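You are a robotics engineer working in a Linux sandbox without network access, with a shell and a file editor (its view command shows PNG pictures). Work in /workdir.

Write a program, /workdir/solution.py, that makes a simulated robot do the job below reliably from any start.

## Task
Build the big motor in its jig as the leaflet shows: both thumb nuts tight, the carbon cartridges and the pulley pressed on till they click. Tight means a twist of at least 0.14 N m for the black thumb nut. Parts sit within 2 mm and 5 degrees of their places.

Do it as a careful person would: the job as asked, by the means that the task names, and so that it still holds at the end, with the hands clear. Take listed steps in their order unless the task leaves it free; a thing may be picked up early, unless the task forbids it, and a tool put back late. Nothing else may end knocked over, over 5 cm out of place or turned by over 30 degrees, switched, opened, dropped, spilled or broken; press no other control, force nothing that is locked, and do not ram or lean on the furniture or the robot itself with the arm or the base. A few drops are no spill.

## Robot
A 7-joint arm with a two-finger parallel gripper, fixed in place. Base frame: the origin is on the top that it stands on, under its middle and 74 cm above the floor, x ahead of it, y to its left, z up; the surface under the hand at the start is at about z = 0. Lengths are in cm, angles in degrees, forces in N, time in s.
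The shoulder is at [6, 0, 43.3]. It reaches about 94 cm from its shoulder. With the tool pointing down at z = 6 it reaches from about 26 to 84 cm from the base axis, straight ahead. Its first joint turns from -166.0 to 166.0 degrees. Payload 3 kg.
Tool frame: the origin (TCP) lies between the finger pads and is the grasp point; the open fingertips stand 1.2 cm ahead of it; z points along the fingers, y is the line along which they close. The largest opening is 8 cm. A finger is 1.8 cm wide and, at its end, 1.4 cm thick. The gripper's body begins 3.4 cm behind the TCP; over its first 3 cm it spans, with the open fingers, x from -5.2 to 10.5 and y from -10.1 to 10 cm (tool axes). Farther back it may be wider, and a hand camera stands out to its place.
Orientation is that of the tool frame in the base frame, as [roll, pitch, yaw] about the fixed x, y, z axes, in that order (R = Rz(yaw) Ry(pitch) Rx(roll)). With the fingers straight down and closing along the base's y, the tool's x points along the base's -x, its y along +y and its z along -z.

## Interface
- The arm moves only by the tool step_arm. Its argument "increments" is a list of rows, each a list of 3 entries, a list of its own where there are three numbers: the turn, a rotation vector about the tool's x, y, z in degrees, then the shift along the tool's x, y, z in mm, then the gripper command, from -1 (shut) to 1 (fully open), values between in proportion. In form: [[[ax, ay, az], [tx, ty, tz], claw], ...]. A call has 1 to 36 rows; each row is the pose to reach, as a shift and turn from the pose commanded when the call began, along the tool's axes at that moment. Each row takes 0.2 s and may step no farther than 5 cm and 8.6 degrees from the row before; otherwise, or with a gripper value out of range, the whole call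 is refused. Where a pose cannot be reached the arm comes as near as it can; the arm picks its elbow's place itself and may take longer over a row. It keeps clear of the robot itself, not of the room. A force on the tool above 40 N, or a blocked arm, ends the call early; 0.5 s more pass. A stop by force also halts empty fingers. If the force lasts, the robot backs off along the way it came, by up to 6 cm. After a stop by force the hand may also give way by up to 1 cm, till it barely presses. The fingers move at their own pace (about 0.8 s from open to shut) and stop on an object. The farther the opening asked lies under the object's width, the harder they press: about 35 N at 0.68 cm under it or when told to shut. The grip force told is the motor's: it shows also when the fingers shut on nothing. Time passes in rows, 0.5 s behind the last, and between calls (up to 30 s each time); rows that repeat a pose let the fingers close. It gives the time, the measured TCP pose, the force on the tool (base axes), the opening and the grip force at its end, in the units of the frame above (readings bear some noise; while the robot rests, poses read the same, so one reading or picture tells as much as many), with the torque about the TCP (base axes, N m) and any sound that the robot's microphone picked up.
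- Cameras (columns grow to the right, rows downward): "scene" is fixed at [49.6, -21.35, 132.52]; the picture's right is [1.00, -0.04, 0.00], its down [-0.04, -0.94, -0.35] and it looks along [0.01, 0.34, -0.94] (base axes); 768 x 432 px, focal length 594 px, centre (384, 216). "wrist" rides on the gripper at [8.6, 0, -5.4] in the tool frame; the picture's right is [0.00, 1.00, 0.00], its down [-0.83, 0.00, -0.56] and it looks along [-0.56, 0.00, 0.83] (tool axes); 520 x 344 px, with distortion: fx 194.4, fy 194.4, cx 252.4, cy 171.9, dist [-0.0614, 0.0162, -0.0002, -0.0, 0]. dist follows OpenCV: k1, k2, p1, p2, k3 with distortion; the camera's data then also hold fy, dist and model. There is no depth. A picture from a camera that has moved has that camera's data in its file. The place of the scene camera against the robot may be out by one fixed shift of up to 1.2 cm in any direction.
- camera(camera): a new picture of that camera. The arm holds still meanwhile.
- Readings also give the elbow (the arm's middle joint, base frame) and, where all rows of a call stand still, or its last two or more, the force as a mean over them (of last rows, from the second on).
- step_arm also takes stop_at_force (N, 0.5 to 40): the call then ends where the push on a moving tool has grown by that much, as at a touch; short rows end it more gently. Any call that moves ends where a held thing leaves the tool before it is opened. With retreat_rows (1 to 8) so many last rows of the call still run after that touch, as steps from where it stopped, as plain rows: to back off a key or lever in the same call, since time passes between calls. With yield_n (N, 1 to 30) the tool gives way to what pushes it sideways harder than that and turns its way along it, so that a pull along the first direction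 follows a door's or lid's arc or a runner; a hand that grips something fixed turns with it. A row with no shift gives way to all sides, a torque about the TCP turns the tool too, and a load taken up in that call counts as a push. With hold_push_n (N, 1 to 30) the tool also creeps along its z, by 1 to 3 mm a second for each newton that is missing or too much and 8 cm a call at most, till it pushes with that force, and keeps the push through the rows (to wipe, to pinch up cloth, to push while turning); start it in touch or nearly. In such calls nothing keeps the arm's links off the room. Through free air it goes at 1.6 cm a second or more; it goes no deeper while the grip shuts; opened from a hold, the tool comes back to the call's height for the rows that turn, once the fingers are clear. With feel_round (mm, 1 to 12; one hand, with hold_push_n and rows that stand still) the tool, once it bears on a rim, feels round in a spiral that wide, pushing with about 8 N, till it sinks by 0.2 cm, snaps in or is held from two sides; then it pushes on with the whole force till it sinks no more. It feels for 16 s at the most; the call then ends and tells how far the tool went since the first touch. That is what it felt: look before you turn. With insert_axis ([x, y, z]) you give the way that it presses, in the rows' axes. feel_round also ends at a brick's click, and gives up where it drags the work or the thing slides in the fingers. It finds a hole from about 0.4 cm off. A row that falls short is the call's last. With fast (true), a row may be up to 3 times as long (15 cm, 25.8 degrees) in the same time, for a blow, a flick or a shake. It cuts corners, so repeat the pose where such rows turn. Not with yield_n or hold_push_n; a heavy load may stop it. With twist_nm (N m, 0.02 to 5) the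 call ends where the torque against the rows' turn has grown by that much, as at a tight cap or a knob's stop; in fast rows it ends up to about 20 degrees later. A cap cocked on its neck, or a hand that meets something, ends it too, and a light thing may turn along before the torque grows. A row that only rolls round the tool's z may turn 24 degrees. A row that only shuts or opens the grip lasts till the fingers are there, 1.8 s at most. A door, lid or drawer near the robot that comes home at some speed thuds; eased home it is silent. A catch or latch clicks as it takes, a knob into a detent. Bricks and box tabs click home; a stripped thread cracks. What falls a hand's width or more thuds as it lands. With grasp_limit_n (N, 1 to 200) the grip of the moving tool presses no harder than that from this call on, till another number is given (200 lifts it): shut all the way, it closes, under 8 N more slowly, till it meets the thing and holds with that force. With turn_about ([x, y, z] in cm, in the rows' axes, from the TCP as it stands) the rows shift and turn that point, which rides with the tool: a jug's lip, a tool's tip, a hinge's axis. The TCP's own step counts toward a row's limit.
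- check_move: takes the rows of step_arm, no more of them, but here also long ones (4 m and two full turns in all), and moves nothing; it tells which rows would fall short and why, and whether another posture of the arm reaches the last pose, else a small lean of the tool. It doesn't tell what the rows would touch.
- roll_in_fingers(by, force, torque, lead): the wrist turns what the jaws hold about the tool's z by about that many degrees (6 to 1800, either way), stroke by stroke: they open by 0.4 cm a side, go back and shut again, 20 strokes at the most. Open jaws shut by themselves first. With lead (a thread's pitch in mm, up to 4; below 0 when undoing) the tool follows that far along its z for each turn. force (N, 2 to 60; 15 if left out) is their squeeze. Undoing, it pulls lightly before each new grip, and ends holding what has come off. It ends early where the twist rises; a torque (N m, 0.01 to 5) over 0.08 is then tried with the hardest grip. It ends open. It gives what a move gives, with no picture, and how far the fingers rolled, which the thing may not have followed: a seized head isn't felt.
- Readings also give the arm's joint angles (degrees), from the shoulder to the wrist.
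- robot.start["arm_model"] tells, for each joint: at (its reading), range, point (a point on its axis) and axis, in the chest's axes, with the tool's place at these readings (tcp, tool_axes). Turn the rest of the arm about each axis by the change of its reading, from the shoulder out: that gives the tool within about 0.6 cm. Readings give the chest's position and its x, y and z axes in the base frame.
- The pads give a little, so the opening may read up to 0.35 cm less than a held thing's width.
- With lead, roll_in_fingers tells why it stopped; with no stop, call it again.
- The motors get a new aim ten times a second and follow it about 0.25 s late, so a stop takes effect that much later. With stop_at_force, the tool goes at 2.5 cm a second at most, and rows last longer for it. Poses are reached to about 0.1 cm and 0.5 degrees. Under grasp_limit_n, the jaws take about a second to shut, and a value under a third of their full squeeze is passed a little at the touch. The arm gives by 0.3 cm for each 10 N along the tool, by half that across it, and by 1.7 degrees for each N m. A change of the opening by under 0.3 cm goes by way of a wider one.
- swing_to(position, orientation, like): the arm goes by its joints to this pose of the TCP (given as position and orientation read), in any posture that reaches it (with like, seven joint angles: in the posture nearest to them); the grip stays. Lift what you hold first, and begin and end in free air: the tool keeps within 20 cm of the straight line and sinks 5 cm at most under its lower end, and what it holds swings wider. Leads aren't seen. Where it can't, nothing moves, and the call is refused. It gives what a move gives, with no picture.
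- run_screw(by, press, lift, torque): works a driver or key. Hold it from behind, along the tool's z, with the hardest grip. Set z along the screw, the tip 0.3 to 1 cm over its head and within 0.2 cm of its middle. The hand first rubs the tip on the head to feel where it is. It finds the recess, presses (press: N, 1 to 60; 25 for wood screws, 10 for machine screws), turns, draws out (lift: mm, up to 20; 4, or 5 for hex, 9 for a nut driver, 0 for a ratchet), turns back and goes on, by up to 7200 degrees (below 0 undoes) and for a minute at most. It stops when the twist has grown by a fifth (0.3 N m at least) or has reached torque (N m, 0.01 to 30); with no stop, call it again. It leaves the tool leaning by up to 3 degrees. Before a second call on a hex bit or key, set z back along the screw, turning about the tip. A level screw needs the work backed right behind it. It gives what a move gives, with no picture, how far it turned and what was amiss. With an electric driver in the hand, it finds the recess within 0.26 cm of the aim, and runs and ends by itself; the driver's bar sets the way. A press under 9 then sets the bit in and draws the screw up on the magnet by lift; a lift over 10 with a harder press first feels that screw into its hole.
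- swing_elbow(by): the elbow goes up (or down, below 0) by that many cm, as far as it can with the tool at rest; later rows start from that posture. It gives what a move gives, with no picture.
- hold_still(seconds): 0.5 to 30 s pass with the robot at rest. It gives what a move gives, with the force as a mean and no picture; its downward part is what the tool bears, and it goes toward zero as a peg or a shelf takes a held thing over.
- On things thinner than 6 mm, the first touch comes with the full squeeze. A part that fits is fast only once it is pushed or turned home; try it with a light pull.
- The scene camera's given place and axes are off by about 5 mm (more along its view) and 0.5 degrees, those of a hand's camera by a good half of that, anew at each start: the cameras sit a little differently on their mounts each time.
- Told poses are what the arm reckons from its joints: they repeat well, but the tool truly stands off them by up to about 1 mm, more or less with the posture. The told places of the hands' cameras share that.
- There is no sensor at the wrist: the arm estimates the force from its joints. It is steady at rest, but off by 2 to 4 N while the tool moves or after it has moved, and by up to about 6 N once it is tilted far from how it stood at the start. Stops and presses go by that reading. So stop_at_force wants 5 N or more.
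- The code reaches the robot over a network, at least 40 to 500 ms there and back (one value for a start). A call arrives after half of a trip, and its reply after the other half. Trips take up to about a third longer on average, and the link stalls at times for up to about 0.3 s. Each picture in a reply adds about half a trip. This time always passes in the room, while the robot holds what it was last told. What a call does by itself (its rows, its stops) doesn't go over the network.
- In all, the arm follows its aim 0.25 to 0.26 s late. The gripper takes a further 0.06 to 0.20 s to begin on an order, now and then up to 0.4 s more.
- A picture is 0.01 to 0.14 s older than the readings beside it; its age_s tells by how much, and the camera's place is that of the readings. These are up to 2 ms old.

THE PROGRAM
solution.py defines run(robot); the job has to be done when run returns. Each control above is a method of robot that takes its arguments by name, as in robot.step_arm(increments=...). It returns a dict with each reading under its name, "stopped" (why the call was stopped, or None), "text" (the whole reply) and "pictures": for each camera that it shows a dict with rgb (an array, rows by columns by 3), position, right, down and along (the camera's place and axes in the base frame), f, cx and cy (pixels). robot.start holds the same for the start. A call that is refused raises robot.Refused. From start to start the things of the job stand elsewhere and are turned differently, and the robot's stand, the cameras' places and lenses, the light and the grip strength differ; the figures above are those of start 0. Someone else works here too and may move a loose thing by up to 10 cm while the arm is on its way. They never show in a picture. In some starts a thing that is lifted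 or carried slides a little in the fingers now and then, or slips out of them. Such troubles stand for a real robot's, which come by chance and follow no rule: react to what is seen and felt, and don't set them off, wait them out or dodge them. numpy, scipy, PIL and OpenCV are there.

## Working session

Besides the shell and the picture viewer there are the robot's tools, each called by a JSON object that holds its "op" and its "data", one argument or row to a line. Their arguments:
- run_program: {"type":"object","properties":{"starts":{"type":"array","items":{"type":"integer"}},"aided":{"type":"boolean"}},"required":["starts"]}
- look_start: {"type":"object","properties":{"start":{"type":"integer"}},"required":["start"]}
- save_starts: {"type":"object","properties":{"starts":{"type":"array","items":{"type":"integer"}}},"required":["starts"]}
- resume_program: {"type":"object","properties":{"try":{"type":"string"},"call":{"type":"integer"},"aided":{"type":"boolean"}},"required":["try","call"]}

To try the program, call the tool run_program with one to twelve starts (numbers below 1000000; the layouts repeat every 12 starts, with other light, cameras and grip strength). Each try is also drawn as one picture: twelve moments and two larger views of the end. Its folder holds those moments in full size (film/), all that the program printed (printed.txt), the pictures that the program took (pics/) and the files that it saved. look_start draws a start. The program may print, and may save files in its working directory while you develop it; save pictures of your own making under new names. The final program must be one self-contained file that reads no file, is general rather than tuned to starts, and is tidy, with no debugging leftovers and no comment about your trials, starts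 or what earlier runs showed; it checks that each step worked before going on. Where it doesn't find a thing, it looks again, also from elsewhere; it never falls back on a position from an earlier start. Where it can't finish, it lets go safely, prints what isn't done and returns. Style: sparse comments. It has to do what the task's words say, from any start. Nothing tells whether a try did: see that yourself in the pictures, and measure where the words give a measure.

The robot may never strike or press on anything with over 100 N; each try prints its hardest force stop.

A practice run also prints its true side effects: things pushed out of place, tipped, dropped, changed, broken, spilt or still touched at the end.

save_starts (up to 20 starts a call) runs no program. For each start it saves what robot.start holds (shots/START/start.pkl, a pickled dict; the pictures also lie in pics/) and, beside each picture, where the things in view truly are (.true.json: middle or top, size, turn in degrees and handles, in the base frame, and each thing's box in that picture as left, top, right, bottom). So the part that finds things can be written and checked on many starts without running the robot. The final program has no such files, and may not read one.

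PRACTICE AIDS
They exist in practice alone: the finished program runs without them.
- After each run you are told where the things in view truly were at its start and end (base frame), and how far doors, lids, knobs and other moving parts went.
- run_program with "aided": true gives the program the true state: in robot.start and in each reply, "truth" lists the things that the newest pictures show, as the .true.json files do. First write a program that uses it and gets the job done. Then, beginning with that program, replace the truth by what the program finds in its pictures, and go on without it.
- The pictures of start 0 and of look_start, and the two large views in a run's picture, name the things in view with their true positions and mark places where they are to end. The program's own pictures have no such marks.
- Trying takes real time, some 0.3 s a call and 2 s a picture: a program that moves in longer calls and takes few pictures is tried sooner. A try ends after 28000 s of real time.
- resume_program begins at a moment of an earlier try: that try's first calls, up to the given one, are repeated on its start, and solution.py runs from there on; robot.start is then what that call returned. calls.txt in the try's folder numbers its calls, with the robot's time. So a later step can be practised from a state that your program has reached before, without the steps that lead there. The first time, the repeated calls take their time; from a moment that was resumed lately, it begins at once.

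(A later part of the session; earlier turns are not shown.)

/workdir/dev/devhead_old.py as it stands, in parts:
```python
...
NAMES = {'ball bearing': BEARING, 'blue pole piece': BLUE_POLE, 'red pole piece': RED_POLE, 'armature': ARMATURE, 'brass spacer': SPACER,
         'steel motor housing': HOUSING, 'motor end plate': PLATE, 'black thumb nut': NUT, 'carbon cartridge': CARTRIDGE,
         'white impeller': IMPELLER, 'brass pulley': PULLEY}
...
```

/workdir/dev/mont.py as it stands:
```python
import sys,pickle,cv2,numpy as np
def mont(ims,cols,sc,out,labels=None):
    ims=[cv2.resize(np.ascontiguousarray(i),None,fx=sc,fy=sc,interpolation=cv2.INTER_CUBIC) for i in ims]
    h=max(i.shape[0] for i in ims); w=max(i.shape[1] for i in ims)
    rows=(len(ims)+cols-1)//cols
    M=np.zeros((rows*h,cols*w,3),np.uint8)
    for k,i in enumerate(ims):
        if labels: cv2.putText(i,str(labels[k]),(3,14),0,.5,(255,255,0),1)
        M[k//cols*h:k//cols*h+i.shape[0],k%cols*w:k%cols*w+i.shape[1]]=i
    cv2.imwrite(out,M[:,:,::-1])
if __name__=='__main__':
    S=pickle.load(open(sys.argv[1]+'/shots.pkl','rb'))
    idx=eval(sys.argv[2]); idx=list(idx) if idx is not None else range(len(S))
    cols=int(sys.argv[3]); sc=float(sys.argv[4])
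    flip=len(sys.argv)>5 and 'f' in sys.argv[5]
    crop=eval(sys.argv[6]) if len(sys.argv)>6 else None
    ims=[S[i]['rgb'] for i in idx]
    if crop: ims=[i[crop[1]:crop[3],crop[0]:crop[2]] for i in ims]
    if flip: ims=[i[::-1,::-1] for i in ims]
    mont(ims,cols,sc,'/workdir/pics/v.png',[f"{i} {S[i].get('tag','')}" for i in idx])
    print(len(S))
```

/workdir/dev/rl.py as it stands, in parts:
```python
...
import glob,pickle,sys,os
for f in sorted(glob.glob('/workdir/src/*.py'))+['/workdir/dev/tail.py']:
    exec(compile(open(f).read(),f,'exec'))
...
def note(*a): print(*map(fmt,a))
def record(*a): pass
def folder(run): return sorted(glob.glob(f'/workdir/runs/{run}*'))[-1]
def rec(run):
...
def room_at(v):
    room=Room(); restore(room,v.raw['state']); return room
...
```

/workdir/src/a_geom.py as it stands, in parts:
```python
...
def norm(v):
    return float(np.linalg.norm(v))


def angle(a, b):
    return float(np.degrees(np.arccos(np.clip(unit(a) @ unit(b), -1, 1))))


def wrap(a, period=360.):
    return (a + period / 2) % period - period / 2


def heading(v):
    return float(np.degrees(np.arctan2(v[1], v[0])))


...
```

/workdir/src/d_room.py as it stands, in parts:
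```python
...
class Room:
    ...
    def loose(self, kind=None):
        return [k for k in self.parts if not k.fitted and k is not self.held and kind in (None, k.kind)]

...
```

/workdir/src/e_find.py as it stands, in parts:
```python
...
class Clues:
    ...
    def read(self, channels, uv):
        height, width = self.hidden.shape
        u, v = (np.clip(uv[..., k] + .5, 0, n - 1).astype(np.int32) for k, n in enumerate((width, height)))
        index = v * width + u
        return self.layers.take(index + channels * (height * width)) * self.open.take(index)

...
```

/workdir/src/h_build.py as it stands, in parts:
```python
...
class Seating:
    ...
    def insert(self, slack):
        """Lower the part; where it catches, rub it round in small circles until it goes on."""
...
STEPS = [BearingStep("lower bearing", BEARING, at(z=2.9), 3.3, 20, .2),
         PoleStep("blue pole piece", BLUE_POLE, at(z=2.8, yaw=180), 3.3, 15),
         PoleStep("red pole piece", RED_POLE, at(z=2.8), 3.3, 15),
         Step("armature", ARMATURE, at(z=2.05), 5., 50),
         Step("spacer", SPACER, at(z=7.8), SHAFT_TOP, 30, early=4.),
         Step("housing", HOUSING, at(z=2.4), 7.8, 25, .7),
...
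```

View /workdir/pics/v.png

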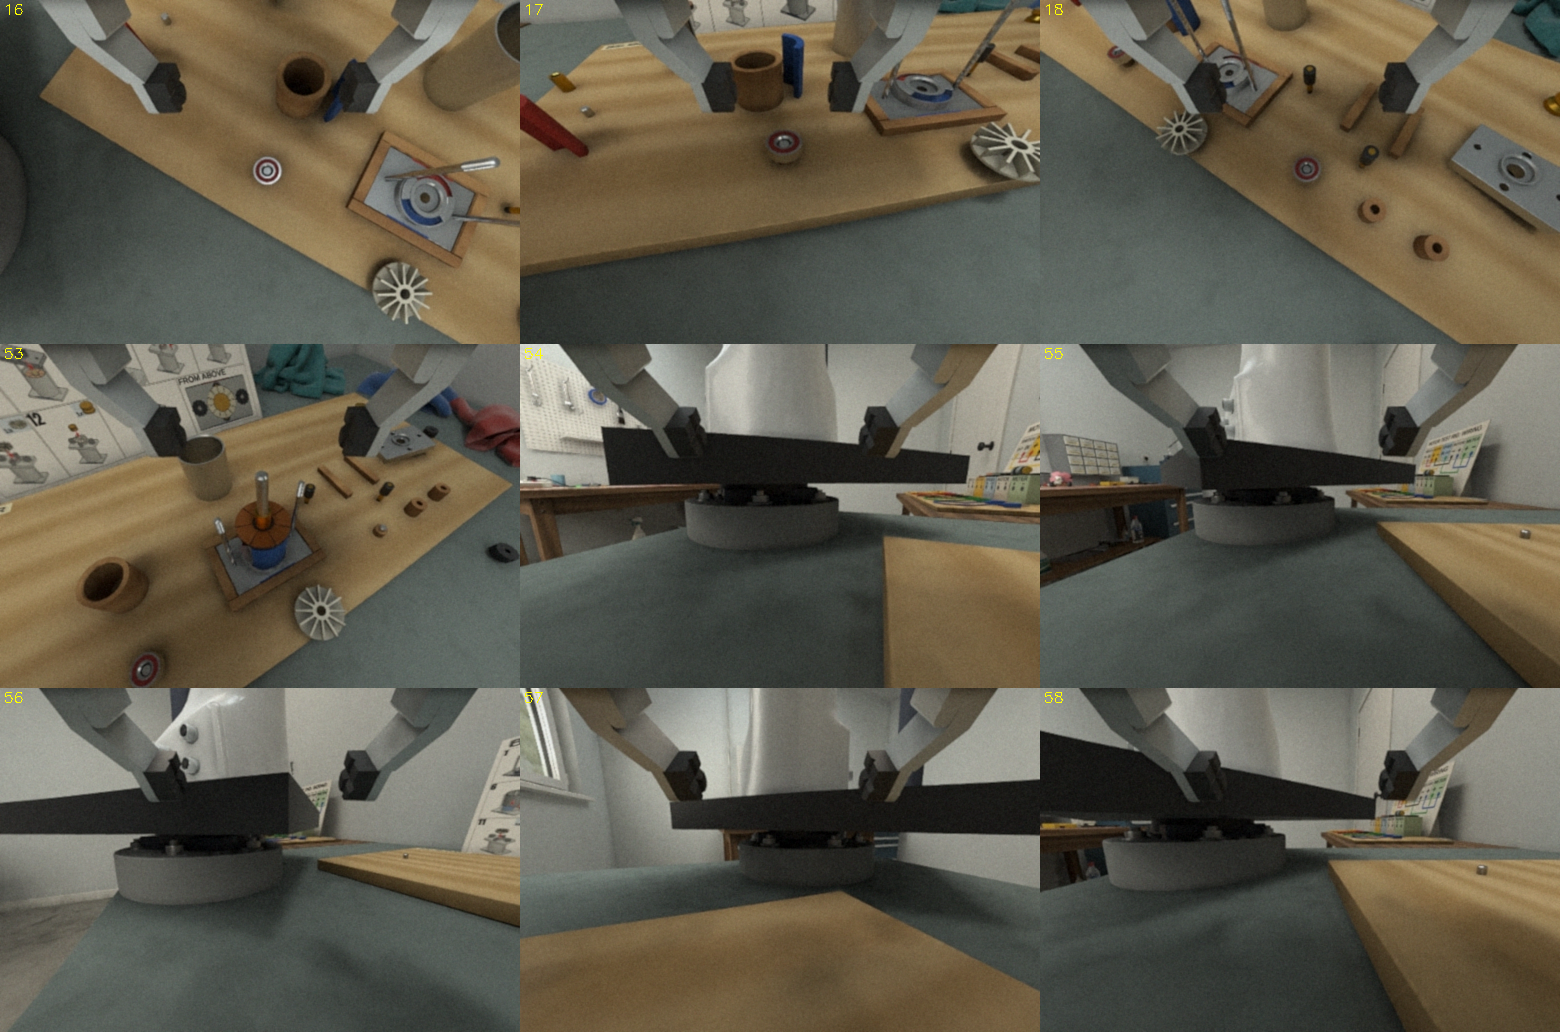

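```bash
cd /workdir; cut -c1-260 dev/devhead_old.py | head -26; cat > dev/cases.py <<'E'
"""test sets from aided recordings"""
import sys; sys.path.insert(0,'/workdir/dev')
from rl import *
RUNS=[r.split('/')[-1] for p in ('022_*','023_*','024_*','025_*') for r in sorted(glob.glob('/workdir/runs/'+p)) if not r.endswith(('023_start60','023_start68'))]
def exams(run):
    V=rec(run); log=open(folder(run)+'/log.txt').read().split('\n'); out=[]; prev=None
    for line in log:
        if line.startswith(' grip'): prev=None
        if not line.startswith(' exam'): continue
        i=int(line.split('#')[-1]); v=V[i]; kind=[s for s in STEPS if s.name==v.tag][0].kind; room=room_at(v)
        cam=v.camera; off=lambda p: angle(p-cam.p,cam.axis)
        ts=room.loose(kind)
        if not ts: continue
        t=min(ts,key=lambda t:off(t.middle)); us=[u for u in v.raw['truth'] if NAMES.get(u['name']) is kind and norm(u['centre']-t.middle)<2.5]
        if not us: prev=None; continue
        u=min(us,key=lambda u:norm(u['centre']-t.middle))
        views=(prev[0] if prev and norm(np.subtract(prev[1]['centre'],u['centre']))<.15 else [])+[v]
        prev=(views,u); out.append((i,views[-4:],room,t,u))
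    return out
def error(kind,pose,u):
    d=pose(kind.shape.middle)-u['centre']; tilt=angle(pose.axis,Z); dt=abs(tilt-u['tilt'])
    if kind.reversible: dt=min(dt,abs(180-tilt-u['tilt']))
    dy=0
    if kind.turns and min(u['tilt'],180-u['tilt'])<5:
        dy=wrap(heading(pose.R[:,1])-90-u['yaw'],180)
    return d,dt,dy
E
cat > /tmp/a.py <<'E'
import sys; sys.path.insert(0,'/workdir/dev')
from cases import *
for run in RUNS:
    C=exams(run); V=rec(run); print(run,len(C))
    for i,views,room,t,u in C:
        if i+1 not in V: continue
        ts=[k for k in room_at(V[i+1]).parts if k.kind is t.kind]
        if not ts: continue
        k=min(ts,key=lambda k:norm(k.middle-u['centre'])); d,dt,dy=error(t.kind,k.pose,u)
        if norm(d)>.22 or dt>5 or abs(dy)>3: note('  ',i,len(views),t.kind.name,d,dt,dy,'true',u['centre'],u['tilt'],u['yaw'])
E
python3 /tmp/a.py
```

```text
import pickle, time, traceback
SHOTS = []
def keep(v, tag='', **kw):
    c = v.told
    SHOTS.append(dict(rgb=v.rgb.astype(np.uint8), position=c.p, right=c.R[:, 0], down=c.R[:, 1], along=c.R[:, 2], f=v.focal[0], fy=v.focal[1],
                      cx=v.centre[0] + .5, cy=v.centre[1] + .5, dist=v.dist, p=v.tool.p, R=v.tool.R, w=v.width, tag=tag, mount=(v.mount.p, v.mount.R), **kw))
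    return v
def dump():
    pickle.dump(SHOTS, open('shots.pkl', 'wb'))
NAMES = {'ball bearing': BEARING, 'blue pole piece': BLUE_POLE, 'red pole piece': RED_POLE, 'armature': ARMATURE, 'brass spacer': SPACER,
         'steel motor housing': HOUSING, 'motor end plate': PLATE, 'black thumb nut': NUT, 'carbon cartridge': CARTRIDGE,
         'white impeller': IMPELLER, 'brass pulley': PULLEY}
def true_thing(t):
    k = NAMES[t['name']]
    R = rot(Z * t['yaw']) @ rot((X if k.turns == 1 else Y) * t['tilt']) @ rot(Z * 180 * (k is BLUE_POLE))
    return Thing(k.shape, Pose(np.array(t['centre']) - R @ k.shape.middle, R), k)
def true_room(room, L):
    x, y, w = TRUE_JIG[L]
    room.set_jig(at(x, y, 0, w))
    room.parts = [true_thing(t) for t in TRUE_LAYOUT[L] if t['name'] in NAMES]
def which(robot):
    T = robot.start['truth']
    return max(range(12), key=lambda L: sum(any(u['name'] == t['name'] and norm(np.subtract(u['centre'], t['centre'])) < .5 for u in TRUE_LAYOUT[L]) for t in T))
022_start50 28
022_start55 28
023_start61 33
   22 1 blue pole piece [-0.00 -0.06 0.01] 0.03 -3.79 true [10.4, 22.3, 3.9] 0 165.00
   72 1 thumb nut [0.09 -0.10 0.47] 1.45 0 true [56.5, 40.7, 2.5] 0 79.00
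023_start63 30
023_start64 43
   30 1 red pole piece [0.09 -0.14 0.36] 0.23 -1.13 true [31.8, 19.7, 3.9] 0 -21.00
   72 1 ball bearing [-0.16 0.46 -1.06] 2.33 0 true [62.3, 17.0, 2.6] 24 -21.00
   73 2 ball bearing [0.18 0.16 -0.50] 24.00 0 true [62.3, 17.0, 2.6] 24 -21.00
   74 3 ball bearing [0.01 0.14 -0.49] 24.00 0 true [62.3, 17.0, 2.6] 24 -21.00
   95 1 thumb nut [0.01 -0.12 0.43] 3.07 0 true [78.4, 7.9, 0.7] 180 -158.00
023_start65 28
   40 1 brass spacer [-0.00 0.22 -0.05] 0.00 0 true [51.9, 19.3, 2.6] 0 164.00
023_start66 241
   22 1 blue pole piece [0.24 0.18 0.17] 3.72 0 true [22.0, 11.5, 0.6] 90 -15.00
   23 2 blue pole piece [-0.50 0.15 -0.05] 0.00 0 true [22.0, 11.5, 0.6] 90 -15.00
   24 3 blue pole piece [-0.37 0.27 -0.00] 0.00 0 true [22.0, 11.5, 0.6] 90 -15.00
   30 4 blue pole piece [0.01 -0.02 0.23] 0.91 0 true [46.5, 7.0, 0.6] 90 -105.00
   34 4 blue pole piece [0.01 -0.05 0.27] 1.59 0 true [46.5, 7.0, 0.6] 90 -105.00
   42 4 blue pole piece [0.01 -0.01 0.22] 1.73 0 true [46.5, 7.0, 0.6] 90 -105.00
   46 4 blue pole piece [0.01 -0.04 0.26] 1.45 0 true [46.5, 7.0, 0.6] 90 -105.00
   50 4 blue pole piece [0.05 0.32 -0.03] 0.00 0 true [46.5, 7.0, 0.6] 90 -105.00
   54 4 blue pole piece [0.01 -0.07 0.29] 1.30 0 true [46.5, 7.0, 0.6] 90 -105.00
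   58 4 blue pole piece [0.03 0.31 -0.03] 0.00 0 true [46.5, 7.0, 0.6] 90 -105.00
   62 4 blue pole piece [0.02 -0.03 0.23] 1.86 0 true [46.5, 7.0, 0.6] 90 -105.00
   70 4 blue pole piece [0.00 -0.03 0.23] 0.15 0 true [46.5, 7.0, 0.6] 90 -105.00
   78 4 blue pole piece [0.02 -0.06 0.28] 1.52 0 true [46.5, 7.0, 0.6] 90 -105.00
   82 4 blue pole piece [0.01 -0.07 0.33] 0.87 0 true [46.5, 7.0, 0.6] 90 -105.00
   86 4 blue pole piece [0.00 -0.05 0.24] 1.43 0 true [46.5, 7.0, 0.6] 90 -105.00
   90 4 blue pole piece [-0.01 -0.04 0.26] 1.91 0 true [46.5, 7.0, 0.6] 90 -105.00
   94 4 blue pole piece [-0.06 -0.01 0.24] 1.16 0 true [46.5, 7.0, 0.6] 90 -105.00
   98 4 blue pole piece [-0.02 -0.04 0.25] 1.72 0 true [46.5, 7.0, 0.6] 90 -105.00
   106 4 blue pole piece [-0.00 -0.03 0.28] 2.00 0 true [46.5, 7.0, 0.6] 90 -105.00
   114 4 blue pole piece [0.01 -0.02 0.23] 1.78 0 true [46.5, 7.0, 0.6] 90 -105.00
   122 4 blue pole piece [0.00 -0.04 0.26] 1.60 0 true [46.5, 7.0, 0.6] 90 -105.00
   130 4 blue pole piece [-0.02 -0.04 0.24] 1.82 0 true [46.5, 7.0, 0.6] 90 -105.00
   134 4 blue pole piece [0.01 -0.03 0.26] 1.95 0 true [46.5, 7.0, 0.6] 90 -105.00
   138 4 blue pole piece [0.02 -0.05 0.27] 1.96 0 true [46.5, 7.0, 0.6] 90 -105.00
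   150 4 blue pole piece [0.01 -0.03 0.24] 1.85 0 true [46.5, 7.0, 0.6] 90 -105.00
   154 4 blue pole piece [0.02 -0.04 0.24] 1.49 0 true [46.5, 7.0, 0.6] 90 -105.00
   158 4 blue pole piece [0.01 0.32 -0.03] 0.00 0 true [46.5, 7.0, 0.6] 90 -105.00
   162 4 blue pole piece [-0.00 -0.03 0.27] 0.84 0 true [46.5, 7.0, 0.6] 90 -105.00
   170 4 blue pole piece [0.02 -0.05 0.27] 1.79 0 true [46.5, 7.0, 0.6] 90 -105.00
   178 4 blue pole piece [0.01 -0.05 0.25] 0.57 0 true [46.5, 7.0, 0.6] 90 -105.00
   182 4 blue pole piece [0.03 -0.05 0.25] 1.87 0 true [46.5, 7.0, 0.6] 90 -105.00
   190 4 blue pole piece [0.00 -0.05 0.23] 1.49 0 true [46.5, 7.0, 0.6] 90 -105.00
   198 4 blue pole piece [0.03 -0.07 0.28] 1.57 0 true [46.5, 7.0, 0.6] 90 -105.00
   202 4 blue pole piece [-0.01 -0.07 0.24] 1.46 0 true [46.5, 7.0, 0.6] 90 -105.00
   210 4 blue pole piece [0.04 -0.05 0.26] 1.92 0 true [46.5, 7.0, 0.6] 90 -105.00
   214 4 blue pole piece [0.01 -0.05 0.25] 1.65 0 true [46.5, 7.0, 0.6] 90 -105.00
   218 4 blue pole piece [0.04 -0.08 0.26] 1.49 0 true [46.5, 7.0, 0.6] 90 -105.00
   222 4 blue pole piece [0.01 -0.06 0.23] 1.52 0 true [46.5, 7.0, 0.6] 90 -105.00
   226 4 blue pole piece [0.06 0.29 -0.03] 0.00 0 true [46.5, 7.0, 0.6] 90 -105.00
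   230 4 blue pole piece [-0.00 -0.06 0.25] 1.55 0 true [46.5, 7.0, 0.6] 90 -105.00
   234 4 blue pole piece [0.02 -0.05 0.23] 1.83 0 true [46.5, 7.0, 0.6] 90 -105.00
   238 4 blue pole piece [-0.00 -0.05 0.22] 0.16 0 true [46.5, 7.0, 0.6] 90 -105.00
   242 4 blue pole piece [0.01 -0.05 0.26] 1.49 0 true [46.5, 7.0, 0.6] 90 -105.00
   246 4 blue pole piece [0.02 -0.04 0.27] 1.51 0 true [46.5, 7.0, 0.6] 90 -105.00
   250 4 blue pole piece [0.00 0.34 -0.03] 0.00 0 true [46.5, 7.0, 0.6] 90 -105.00
   254 4 blue pole piece [0.01 -0.04 0.27] 1.78 0 true [46.5, 7.0, 0.6] 90 -105.00
023_start69 16
   16 1 ball bearing [0.05 0.04 0.39] 2.91 0 true [35.0, -5.3, 3.0] 0 -45.00
   17 2 ball bearing [0.07 0.03 0.40] 2.92 0 true [35.0, -5.3, 3.0] 0 -45.00
   25 2 blue pole piece [-0.08 0.00 -0.01] 0.04 -7.27 true [42.6, -1.0, 3.9] 0 55.00
023_start70 14
023_start71 33
   22 1 blue pole piece [0.09 -0.08 0.00] 0.01 -5.36 true [38.3, 28.6, 3.9] 0 143.00
   24 3 blue pole piece [0.06 -0.07 0.01] 0.01 -4.88 true [38.3, 28.6, 3.9] 0 143.00
   100 1 carbon cartridge [-0.20 0.16 -0.94] 78.00 0 true [44.2, 12.7, 3.3] 0 1.00
```

```bash
cd /workdir && wc -l src/*.py && cat src/h_build.py
```

```text
   303 src/a_geom.py
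   180 src/b_models.py
   190 src/c_view.py
    95 src/d_room.py
   356 src/e_find.py
   314 src/f_arm.py
   217 src/g_plan.py
   620 src/h_build.py
  2275 total


# ---------------------------------------------------------------- keeping track of the parts

class Lookout:
    def __init__(self, arm):
        self.arm, self.room, self.leads = arm, arm.room, []

    def see(self, point, distance, yaw, pitch):
        """A list with the view of this point, empty if there is no way to get one."""
        goal = self.arm.vantage(point, distance, yaw, pitch)
        if goal is None:
            return []
        self.arm.opening = 8.
        self.arm.travel(goal, exact=False)
        return [self.arm.look()]

    def find_jig(self):
        arm, room, views = self.arm, self.room, []
        for azimuths in ((-15, 25), (5, -50), (60, 95), (-85, -20)):
            for azimuth in azimuths:
                R = pointing(azimuth, 30)
                eye = arm.kinematics.shoulder * (1, 1, 0) + rot(Z * azimuth) @ (45, 0, 60)
                arm.travel(Pose(eye - R @ arm.lens.p, R), exact=False)
                views.append(arm.look())
            found = find_jig(views)
            if found:
                room.set_jig(found[0])
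                room.wood, azimuth = found[1], arm.kinematics.polar(room.jig)[0]
                close = [view for yaw, pitch, distance in ((150, 25, 19), (100, 0, 17), (50, 30, 20), (0, 5, 17),
                                                           (-50, 25, 17), (-90, 0, 17))
                         for view in self.see(room.jig(Z * 4), distance, azimuth + yaw, pitch)]
                jig = close and calibrate(close, room.jig, arm.lens, room.before(room.fixed[0]))
                if jig:
                    room.set_jig(jig)
                    return close
        raise Trouble("the jig wasn't found")

    def survey(self, turn=0, views=()):
        jig, views = self.room.jig, list(views)
        for x, y in ((-27, -7), (-9, -7), (9, -7), (28, -7), (28, 12), (9, 12), (-9, 12), (-27, 12)):
            views += self.see(jig((x, y, BOARD_TOP)), 24, jig.yaw + 90 + turn, 20)
        self.notice(views)

    def forget(self, thing, place):
        self.room.parts.remove(thing)
        self.leads.append(place)

    def notice(self, views):
        """Forget the loose parts that these views show to be gone, and search them for any that are missing."""
        finder = Finder(self.room, views)
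        for thing in self.room.loose():
            if finder.nearest(thing.middle):
                finder.single_out(thing)
                if finder.judge(thing).seen > .7 and thing.quality < .12:
                    note(' gone', thing.kind.name, thing.middle, thing.quality, thing.seen)  #dev
                    self.forget(thing, thing.middle)
        if any(map(self.room.lacks, KIT)):
            finder.cover()
            for thing in finder.search():
                note(' found', thing.kind.name, thing.middle, angle(thing.pose.axis, Z), thing.quality)  #dev
                self.leads = [k for k in self.leads if norm((k - thing.middle)[:2]) > 11]

    def follow_leads(self):
        """Look round the places where parts were last seen."""
        while self.leads and any(map(self.room.lacks, KIT)):
            spot = self.leads.pop() * (1, 1, 0) + Z * BOARD_TOP
            azimuth = self.arm.kinematics.polar(Pose(spot))[0]
            self.notice([view for yaw in (70, 0) for view in self.see(spot, 24, azimuth + yaw, 15)])
        self.leads = []

    def find(self, kind):
        self.follow_leads()
        for turn in (-60, 50, -150):
            if not self.room.loose(kind):
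                self.survey(turn)
            if not self.room.loose(kind):
                self.hunt(kind, turn / 3)
        if not self.room.loose(kind):
            raise Lost(f"no {kind.name} was found")
        return min(self.room.loose(kind), key=lambda k: norm(k.middle - self.room.jig.p) + 100 * k.misses)

    def examine(self, thing, views):
        """Correct a part's pose from close views, the last of which has to show it; tells whether it does."""
        self.notice(views[-1:])
        if thing not in self.room.parts:
            return False
        finder, others = Finder(self.room, views), self.room.before(thing)
        finder.single_out(thing)
        self.room.parts.remove(thing)
        best = finder.study(thing, self.room.raises(thing))
        pose = refine(thing.shape, best.pose, views[-1:], [.07, .07, .02, .1, .1, 1], others=others, reaches=(2, 1.5, 1.5))
        hits = agreement(thing.shape, pose, views[-1:], others)
        note(' exam', pose.p - thing.pose.p, 'tilt', angle(pose.axis, Z), 'q', best.quality, 'h', best.hits.sum() / (len(best.hits) + 1e-9), hits.sum() / (len(hits) + 1e-9), len(hits), 'last', pose.p - best.pose.p)  #dev
        if best.quality < .12 or hits.sum() < .25 * len(hits):
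            self.leads.append(thing.middle)
            return False
        thing.pose = pose
        self.room.parts.append(thing)
        return True

    def anchor(self, view, *without):
        """The jig as this view shows it."""
        room = self.room
        members = [(k.shape, room.jig.inv() @ k.pose) for k in room.parts if k.fitted and k not in without]
        others = [room.fixed[1], *without] + ([self.arm.load()] if room.held else [])
        return refine(Group([(BELL, Pose())] + members, Z * 6), room.jig, [view], [.08, .08, .04, .05, .05, .3],
                      others=lambda _: others, reaches=(2.5, 2, 1.5))

    def check_grip(self, view):
        """Find how the held part sits in the fingers, allowing for its having slid or swung."""
        tool, load = self.arm.tool, self.arm.load()
        others, (across, closing, _) = self.room.before(load), tool.R.T
        down = unit(closing * closing[2] - Z)

        def fit(pose, spread, prior=None):
            pose = refine(load.shape, pose, [view], spread, tool.R, others, (3, 2, 1.5, 1.5), prior, .12)
            hits = agreement(load.shape, pose, [view], others, .12)
            return hits.sum() / (len(hits) + 10) - .2 * norm(pose(load.shape.middle) - load.middle), pose

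        nudges = (Z * 0, .13 * across, -.13 * across, .1 * closing, -.1 * closing)
        share, pose = max((fit(load.pose.moved(k), [.1, .07, .05, .8, 1.5, 2.5], load.pose) for k in nudges),
                          key=lambda k: k[0])
        slid = max((fit(pose.moved(slide * down).turned(swing * closing, tool(Z * .5)), [.1, .04, .15, .6, 4, 1])
                    for slide in (0, .3, .6) for swing in (0, 10, -10, 22, -22)), key=lambda k: k[0])
        note(' inhand', *[x for s, p in ((share, pose), slid) for x in (s, (p(load.shape.middle) - load.middle) @ tool.R, rotvec(p.R @ load.pose.R.T) @ tool.R)], 'w', self.arm.width)  #dev
        if share < .5 and slid[0] > share + .12:
            pose = slid[1]
        self.arm.in_hand = tool.inv() @ pose
        fitted(self.room.held.kind, pose)  #dev

    def shows_in_place(self, thing, view):
        """Whether the view shows a part at its place in the motor."""
        place, others = self.anchor(view, thing) @ self.room.jig.inv() @ thing.pose, self.room.before(thing)
        poses = [refine(thing.shape, place.moved(Z * k), [view], [.07, .07, .15, 1, 1, 2], others=others) for k in (0, .4, .8)]
        hits = [agreement(thing.shape, k, [view], others) for k in poses]
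        shares = [k.sum() / (len(k) + 5) for k in hits]
        note(' verify', len(hits[0]), *[x for p, s in zip(poses, shares) for x in (p.p - place.p, s)], 'q', quality_of(self.room, thing, view))  #dev
        fitted(thing.kind, poses[np.argmax(shares)]); truth_of(self.arm, thing)  #dev
        return len(hits[0]) >= 25 and shares[0] > max(.35, max(shares) - .08) and poses[0].p[2] < place.p[2] + .22

    def confirms(self, thing):
        """Whether a part has stayed in its place."""
        azimuth = self.arm.kinematics.polar(thing.pose)[0]
        others = (view for yaw in (110, -40, 35) for view in self.see(thing.middle, 14, azimuth + yaw, 15))
        return any(self.shows_in_place(thing, k) for k in itertools.chain([self.arm.look()], others))

    def hunt(self, kind, turn=0):
        """Look for a part that may be caught in any way on the motor."""
        spot, azimuth = self.room.jig(Z * 6), self.arm.kinematics.polar(self.room.jig)[0] + turn
        views = [k for yaw in (160, 90, 20, -60) for k in self.see(spot, 17, azimuth + yaw, 10)]
        self.notice(views)
        thing = Finder(self.room, views).hunt(kind, spot) if self.room.lacks(kind) else None
        note(' hunt', *([thing.middle, angle(thing.pose.axis, Z), thing.quality, thing.hits.mean()] if thing else []))  #dev
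        if thing:
            self.room.parts.append(thing)


# ---------------------------------------------------------------- fitting one part

class Step:
    """`place` is the part's pose in the jig; it begins to engage at height `entry`. It is let go `short` of its place
    by a hand that leans by `lean` at most or, where that can't be done, by any hand `early` short of it."""
    slack = .2

    def __init__(self, name, kind, place, entry, lean, short=0., early=None):
        self.name, self.kind, self.place, self.entry = name, kind, place, entry - place.p[2]
        self.lean, self.short, self.early = lean, short, short if early is None else early

    def site(self, arm, thing, strict):
        goal = (arm.room.jig @ self.place).moved(Z * (self.short if strict else self.early))
        return Site(arm, thing, self.kind.stances(goal, flips=False), self.lean if strict else 66, plays=(.7,), upward=True)

    def do(self, builder):
        arm, (thing, site, stance) = builder.arm, builder.fetch(self)
        seating = Seating(builder, self, site, stance)
        for _ in range(4):
            seating.align()
            if self.lower(seating):
                break
        else:
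            raise Trouble(f"the {self.kind.name} doesn't go in")
        self.push(seating)
        arm.let_go(seating.stance.opening)
        thing.pose, thing.fitted = arm.room.jig @ self.place, True
        self.finish(seating, thing)
        arm.withdraw()
        if not self.worked(seating, thing):
            builder.lookout.forget(thing, thing.middle)
            builder.lookout.hunt(self.kind)
            raise Trouble(f"the {self.kind.name} isn't in its place")

    def lower(self, seating):
        return seating.insert(self.slack)

    def push(self, seating):
        pass

    def finish(self, seating, thing):
        pass

    def worked(self, seating, thing):
        return seating.lookout.confirms(thing)


class PoleStep(Step):
    def lower(self, seating):
        """Land on the outer rim of the slot and slide inward until the piece drops in."""
        arm, out = seating.arm, seating.goal.R[:, 1]
        arm.settle(seating.tool(.65).moved(.22 * out))
        arm.feel(seating.tool(.05).moved(.22 * out), 6, .1)
        landed = seating.height()
        for shift in (.1, 0, -.08, -.16, -.24):
            arm.go(seating.tool(max(landed - .18, -.1)).moved(shift * out), step=.06, hold=1)
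            note('  slide', shift, landed, seating.height())  #dev
            if seating.height() < max(landed - .1, .08):
                break
        arm.resync()
        arm.feel(arm.aim.moved(-Z * (seating.height() + .25)), 10, .1)
        return seating.is_down(.12)


class BearingStep(Step):
    slack = .4

    def finish(self, seating, thing):
        seating.press(thing, 1.05, 15)


class ClickStep(Step):
    slack = .65

    def push(self, seating):
        for force in (15, 25) if seating.short < .1 else ():
            if not seating.clicked():
                seating.arm.resync()
                seating.arm.feel(seating.tool(-.8), force, .1)
                note('  push', force, seating.height(), seating.arm.force)  #dev

    def finish(self, seating, thing):
        for force in (25, 34):
            if not seating.clicked():
                seating.press(thing, 0., force)

    def worked(self, seating, thing):
        return seating.clicked()


class Seating:
    """Brings the held part into its place."""

    def __init__(self, builder, step, site, stance):
        self.arm, self.lookout, self.room, self.step, self.site = builder.arm, builder.lookout, builder.room, step, site
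        self.stance, self.jig, self.clicks, self.entered = stance, self.room.jig, self.arm.clicks, False
        self.short, self.offset = stance.pose.p[2] - (self.jig @ step.place).p[2], np.zeros(3)

    @property
    def goal(self):
        return (self.jig @ self.room.jig.inv() @ self.stance.pose).moved(self.offset - Z * self.short)

    def tool(self, height):
        return self.goal.moved(Z * height) @ self.arm.in_hand.inv()

    def height(self):
        return self.arm.load().pose.p[2] - self.goal.p[2]

    def clicked(self):
        return self.arm.clicks > self.clicks

    def sight(self):
        """Find the held part and the motor in one picture, so that the camera's errors cancel."""
        view = self.arm.look()
        self.lookout.check_grip(view)
        self.jig = self.lookout.anchor(view)
        note(' anchor', (self.jig.p - self.room.jig.p) @ self.arm.tool.R, wrap(self.jig.yaw - self.room.jig.yaw))  #dev
        anchored(self.jig, self.arm)  #dev
        return view

    def follow_shaft(self, view):
        """Until the upper bearing is in, the shaft can lean a little."""
        for shaft in [k for k in self.room.parts if k.fitted and k.kind is ARMATURE]:
            pose, tip = self.jig @ self.room.jig.inv() @ shaft.pose, Z * shaft.shape.height
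            others = self.room.before(shaft)(view) + [self.arm.load()]
            seen = refine(shaft.shape, pose, [view], [.04, .04, .03, .5, .5, .1], others=lambda _: others)
            self.offset = (seen(tip) - pose(tip)) * (1, 1, 0)
            note(' shaft', self.offset)  #dev

    def adapt(self):
        """Choose the hand's pose anew if the part has shifted in it."""
        grasp = Grasp(self.arm.in_hand.inv(), self.stance.grasp.hold, self.stance.grasp.overlap)
        shift, turn = grasp.pose.gap(self.stance.grasp.pose)
        if shift > .35 or turn > 5:
            self.site.lean = 70
            self.stance = self.site.stance(grasp)
            if not self.stance:
                raise Trouble(f"the {self.step.kind.name} has slid in the fingers")
            return True
        return False

    def align(self):
        arm, entry = self.arm, self.step.entry
        top = max(k.pose(k.shape.hull)[:, 2].max() for k in self.room.things() if k.fitted or k.shape is BELL)
        clear = max(top + .9 - self.goal.p[2], entry + .8)
        if not self.entered:
            arm.travel(self.tool(clear))
            view = self.sight()
            if self.adapt():
                arm.travel(self.tool(clear))
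                view = self.sight()
        if self.entered or clear > entry + 1.5:
            arm.resync()
            if self.entered:
                arm.go(self.tool(self.height() + .3), step=.5)
            else:
                arm.settle(self.tool(clear))
            arm.reach(self.tool(entry + .8))
            view = self.sight()
        if self.step.kind in (SPACER, BEARING):
            self.follow_shaft(view)
        self.entered = True
        arm.settle(self.tool(entry + .5))
        arm.settle(self.tool(entry + .2))

    def is_down(self, slack):
        self.sight()
        note('  down?', self.height() - self.short, slack)  #dev
        return self.height() < self.short + slack

    def insert(self, slack):
        """Lower the part; where it catches, rub it round in small circles until it goes on."""
        arm, bottom = self.arm, self.short or -.3
        arm.feel(self.tool(bottom), 7, .2)
        for _ in range(4):
            caught = self.height()
            note('  stop', caught - self.short, arm.force)  #dev
            if caught < self.short + slack:
                break
            for radius, begin in itertools.product((.07, .14, .21), (0, 120, 240)):
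                centre = self.tool(caught - .2)
                arm.follow([centre.moved(rot(Z * (begin + k)) @ X * radius) for k in (0, 40, 80, 120)])
                if self.height() < caught - .13:
                    break
            else:
                break
            note('  rubbed', radius, begin)  #dev
            arm.resync()
            arm.feel(arm.aim.moved(Z * (bottom - self.height())), 7, .2)
        return self.is_down(slack)

    def press(self, thing, opening, force):
        """Press on the part's top with the fingertips."""
        arm, top = self.arm, self.goal(Z * thing.shape.height) - self.offset
        goal = upright_hand(arm, top + Z * 1.2, opening, thing)
        arm.shift(Z * max(0., top[2] + 2.3 - arm.tool.p[2]), step=.5)
        if arm.aim.gap(goal)[1] > 4:
            arm.withdraw()
            arm.fingers(opening + 1)
            arm.travel(goal.moved(Z * 3))
        arm.go(goal.moved(Z * 1.1), step=.5)
        arm.fingers(opening)
        arm.settle(goal.moved(Z * .9))
        arm.feel(goal.moved(-Z * (.2 + force / 30)), force, .1)
        note('  press', arm.tool.p - goal.p, arm.force)  #dev
        arm.shift(Z * .9, step=.5)
        arm.resync()
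        arm.fingers(opening + 1)


class Tightening:
    """Runs a thumb nut down its rod in strokes and draws it tight."""
    PITCH, RUN, SWING, STROKE, TWIST = .08, .5, 50., 102., .2

    def __init__(self, name, x):
        self.name, self.x = name, x

    def do(self, builder):
        arm, jig = builder.arm, builder.room.jig
        nut = min((k for k in builder.room.parts if k.fitted and k.kind is NUT),
                  key=lambda k: norm(k.pose.p - jig((self.x, 0, 10))))
        yaw = min((jig.yaw, jig.yaw + 180), key=lambda k: abs(arm.kinematics.polar(Pose(jig.p, pointing(k)))[5] - 45))

        def hand(turn, lift=0.):
            rise = max(0., nut.pose.p[2] - builder.room.jig.p[2] - NUT_SEAT)
            return Pose(jig((self.x, 0, NUT_SEAT + 1.8 + rise + lift)), pointing(yaw - turn))

        arm.opening = 3.
        arm.travel(hand(0, 3.5))
        jig = builder.lookout.anchor(arm.look())
        arm.go(hand(-self.SWING, 3.5))
        arm.settle(hand(-self.SWING, 1.2))
        arm.reach(hand(-self.SWING))
        arm.settle(hand(-self.SWING))
        for _ in range(18):
            self.spin(arm, yaw)
            nut.pose = nut.pose.moved(-Z * 3 * self.STROKE / 360 * self.PITCH)
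            arm.resync(.5)
            arm.go(hand(-self.SWING))
            if nut.pose.p[2] < builder.room.jig.p[2] + NUT_SEAT - .03 and self.draw_tight(arm, hand):
                break
        else:
            raise Trouble("the thumb nut doesn't come tight")
        nut.pose = builder.room.jig @ at(self.x, 0, NUT_SEAT)
        arm.withdraw()

    def spin(self, arm, yaw):
        """Three light strokes; a nut that is down just slips in the fingers."""
        turns, rows = np.linspace(-self.SWING, self.STROKE - self.SWING, 6), []
        for opening, way in ((1.7, turns), (2.7, turns[::-1])) * 3:
            arm.opening = opening
            rows += [arm.row(Pose(arm.aim.p, pointing(yaw - k))) for k in way]
        reply = arm.read(arm.robot.step_arm(increments=rows, grasp_limit_n=200))
        if reply["stopped"]:
            arm.resync()
            raise Trouble("the fingers met something at the thumb nut")

    def draw_tight(self, arm, hand):
        """One firm stroke. The nut is tight if it stands, prises the pads apart with its corners and resists the twist."""
        def twist(turn):
            arm.go(Pose(arm.aim.p, hand(turn).R), hold=1)
            return arm.reply["ft_torque"][2]

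        arm.settle(hand(-self.SWING))
        idle = np.mean([twist(k) for k in (-46, -42, -38, -34)])
        arm.fingers(0, 33.)
        widths, twists, tight = [arm.width], [], False
        for turn in range(-28, 57, 6) if arm.width > 1.5 else ():
            twists.append(twist(turn) - idle)
            widths.append(arm.width)
            tight = arm.width > min(widths) + .04 and np.mean(twists[-3:]) > self.TWIST
            if tight:
                break
        note('  tight', tight, idle, np.array(twists), np.array(widths))  #dev
        arm.fingers(2.7)
        arm.resync(.5)
        if not tight:
            arm.go(hand(-self.SWING))
        return tight


SHAFT_TOP, NUT_SEAT = 12.97, 9.4
STEPS = [BearingStep("lower bearing", BEARING, at(z=2.9), 3.3, 20, .2),
         PoleStep("blue pole piece", BLUE_POLE, at(z=2.8, yaw=180), 3.3, 15),
         PoleStep("red pole piece", RED_POLE, at(z=2.8), 3.3, 15),
         Step("armature", ARMATURE, at(z=2.05), 5., 50),
         Step("spacer", SPACER, at(z=7.8), SHAFT_TOP, 30, early=4.),
         Step("housing", HOUSING, at(z=2.4), 7.8, 25, .7),
         Step("end plate", PLATE, at(z=8.4), ROD_TOP, 25),
         BearingStep("upper bearing", BEARING, at(z=9.4), SHAFT_TOP, 20, .2),
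         Step("first thumb nut", NUT, at(-ROD_X, 0, NUT_SEAT + Tightening.RUN), ROD_TOP, 30),
         Step("second thumb nut", NUT, at(ROD_X, 0, NUT_SEAT + Tightening.RUN), ROD_TOP, 30),
         Tightening("first thumb nut tight", -ROD_X),
         Tightening("second thumb nut tight", ROD_X),
         ClickStep("first carbon cartridge", CARTRIDGE, at(0, 2.04, 7.8), 9.4, 30, early=.6),
         ClickStep("second carbon cartridge", CARTRIDGE, at(0, -2.04, 7.8), 9.4, 30, early=.6),
         Step("impeller", IMPELLER, at(z=10.1), SHAFT_TOP, 30, early=1.8),
         ClickStep("pulley", PULLEY, at(z=11.9), SHAFT_TOP, 30, early=.4)]


# ---------------------------------------------------------------- the whole job

class Builder:
    def __init__(self, robot):
        self.room = Room()
        self.arm = Arm(robot, self.room)
        self.lookout = Lookout(self.arm)

    def options(self, thing, step):
        """Where the part could be taken next, the most welcome first, and whether that is its place in the motor."""
        arm, upright = self.arm, [k for k in thing.kind.stands if k[2, 2] > .9]
        yield step.site(arm, thing, True), True
        for rest in upright if thing.moves < 4 else []:
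            yield from ((k, False) for k in stages(arm, thing, rest))
        yield step.site(arm, thing, False), True
        for rest in thing.kind.stands[len(upright):]:
            yield from ((k, False) for k in stages(arm, thing, rest))

    def plan(self, thing, step):
        here = Site(self.arm, thing, thing.kind.stances(thing.pose))
        for site, final in self.options(thing, step):
            stances = choose(here, site)
            if stances:
                note(' plan', final, 'w', stances[0].grasp.hold.width, 'ov', stances[0].grasp.overlap, *[x for k in stances for x in ('lean', angle(k.tool.axis, -Z) * np.sign(k.tool.R[2, 0]), k.cost)], stances[1].pose.p)  #dev
                return *stances, site, final
        raise Trouble(f"the {thing.kind.name} can't be gripped where it is")

    def hover(self, thing, stance):
        """Where the hand waits before it goes in."""
        rise = max(2.5, thing.pose(thing.shape.hull)[:, 2].max() - stance.tool.p[2] + 2)
        return stance.tool.moved(stance.way * min(rise / stance.way[2], max(rise, 6.5)))

    def approach(self, thing, step):
        """Look at the part from the side and from where the hand waits; gives the plan, or None if it is gone."""
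        arm, lookout = self.arm, self.lookout
        azimuth = arm.kinematics.polar(thing.pose)[0]
        views = lookout.see(thing.middle, 16, azimuth + (105, -15, 60)[thing.misses % 3], 15)
        if views and not lookout.examine(thing, views):
            return None
        for _ in range(3):
            begin, end, site, final = self.plan(thing, step)
            arm.opening = min(8., begin.opening + 1.5 * (begin.way[2] > .9))
            arm.travel(self.hover(thing, begin))
            views = views[:1] + [arm.look()]
            if not lookout.examine(thing, views):
                return None
            planned, begin.pose = begin.pose, thing.kind.nearest(thing.pose, begin.pose)
            if planned.gap(begin.pose)[0] < .35 and planned.gap(begin.pose)[1] < 6:
                return begin, end, site, final
        return None

    def pick(self, thing, stance):
        arm, width = self.arm, stance.grasp.hold.width
        thing.pose, arm.opening = stance.pose, stance.opening
        hover = self.hover(thing, stance)
        arm.go(hover, hold=2)
        try:
            arm.reach(stance.tool)
            if abs(arm.tool.p - stance.tool.p).max() > .1:
                arm.settle(stance.tool)
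            arm.fingers(0, thing.kind.squeeze)
            note(' grip', arm.tool.p - stance.tool.p, arm.width, width, arm.force)  #dev
            if not width - .45 < arm.width < width + .3:
                raise Trouble(f"the fingers missed the {thing.kind.name}")
        except Trouble:
            arm.fingers(stance.opening)
            arm.go(hover, step=1.)
            raise
        arm.take(thing)
        arm.carry(arm.aim.moved(hover.p - stance.tool.p), step=1.5)

    def put_down(self, stance, site):
        arm, thing = self.arm, self.room.held
        above = stance.way * min(3 / stance.way[2], 6.5)
        arm.travel(stance.pose.moved(above) @ arm.in_hand.inv())
        self.lookout.check_grip(arm.look())
        grasp = Grasp(arm.in_hand.inv(), stance.grasp.hold, stance.grasp.overlap)
        if grasp.pose.gap(stance.grasp.pose)[1] > 5:
            stance = site.stance(grasp) or Stance(stance.tool @ arm.in_hand, grasp, stance.opening, stance.way, 0)
            above = stance.way * min(3 / stance.way[2], 6.5)
            arm.travel(stance.pose.moved(above) @ arm.in_hand.inv())
        goal = stance.pose @ arm.in_hand.inv()
        arm.go(goal.moved(.25 * above), step=1.)
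        arm.feel(goal.moved(-Z * .5), 5, .1)
        note(' put', arm.tool.p - goal.p, arm.force)  #dev
        arm.resync()
        thing.pose, thing.moves = arm.load().pose, thing.moves + 1
        arm.let_go(stance.opening)
        arm.shift(self.hover(thing, stance).p - stance.tool.p, step=1.)

    def fetch(self, step):
        """Take the part in a grip that suits its place, putting it down on the way where that is needed."""
        thing = None
        for _ in range(10):
            if thing not in self.room.parts:
                thing = self.lookout.find(step.kind)
            try:
                plan = self.approach(thing, step)
                if plan:
                    begin, end, site, final = plan
                    self.pick(thing, begin)
                    if final:
                        return thing, site, end
                    self.put_down(end, site)
            except Trouble:
                thing.misses += 1
                raise
        raise Trouble(f"the {step.kind.name} couldn't be picked up")

    def recover(self):
        """Get the hand empty and clear after something went wrong."""
        arm, thing = self.arm, self.room.held
        arm.resync()
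        arm.go(arm.aim, hold=3)
        if thing and arm.width < arm.held_width / 2:
            self.room.held = None
            self.lookout.forget(thing, arm.tool.p)
        arm.withdraw()
        if self.room.held:
            grasp = Grasp(arm.in_hand.inv(), Hold(0, 1, arm.width + .1), 1.)
            for site in (site for rest in thing.kind.stands for site in stages(arm, thing, rest)):
                stance = site.stance(grasp)
                if stance:
                    return self.put_down(stance, site)
            spot = free_spots(arm, thing)[0]
            pose = thing.kind.resting(arm.load().pose.R, spot[:2], self.room.floor(spot))
            self.put_down(Stance(pose, grasp, min(8., arm.width + 1.2), Z, 0), Site(arm, thing, [pose]))

    def make_safe(self):
        for _ in range(3):
            try:
                return self.recover()
            except Exception as trouble:
                note('TROUBLE clearing', repr(trouble), '' if isinstance(trouble, Trouble) else traceback.format_exc()[-700:])  #dev
                print(f"While clearing the hand: {trouble}.")

    def attempt(self, step):
        for _ in range(6):
            try:
                mark(self, step)  #dev
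                step.do(self)
                return True
            except Exception as trouble:
                print(f"{step.name}: {trouble}.")
                if not isinstance(trouble, Trouble): note('CRASH', traceback.format_exc()[-900:])  #dev
                note('TROUBLE', trouble, self.arm.reply['t'], tail(self.arm.reply), self.arm.reply['joint angles'])  #dev
                self.make_safe()
                if isinstance(trouble, Lost):
                    break
        return False


def run(robot):
    builder, to_do = Builder(robot), list(STEPS)
    try:
        builder.lookout.survey(views=builder.lookout.find_jig())
        while to_do and builder.attempt(to_do[0]):
            to_do.pop(0)
    except (Trouble, robot.Refused) as trouble:
        print(f"Stopped: {trouble}.")
        builder.make_safe()
    print("Not done: " + ", ".join(k.name for k in to_do) if to_do else "The motor is built.")
```

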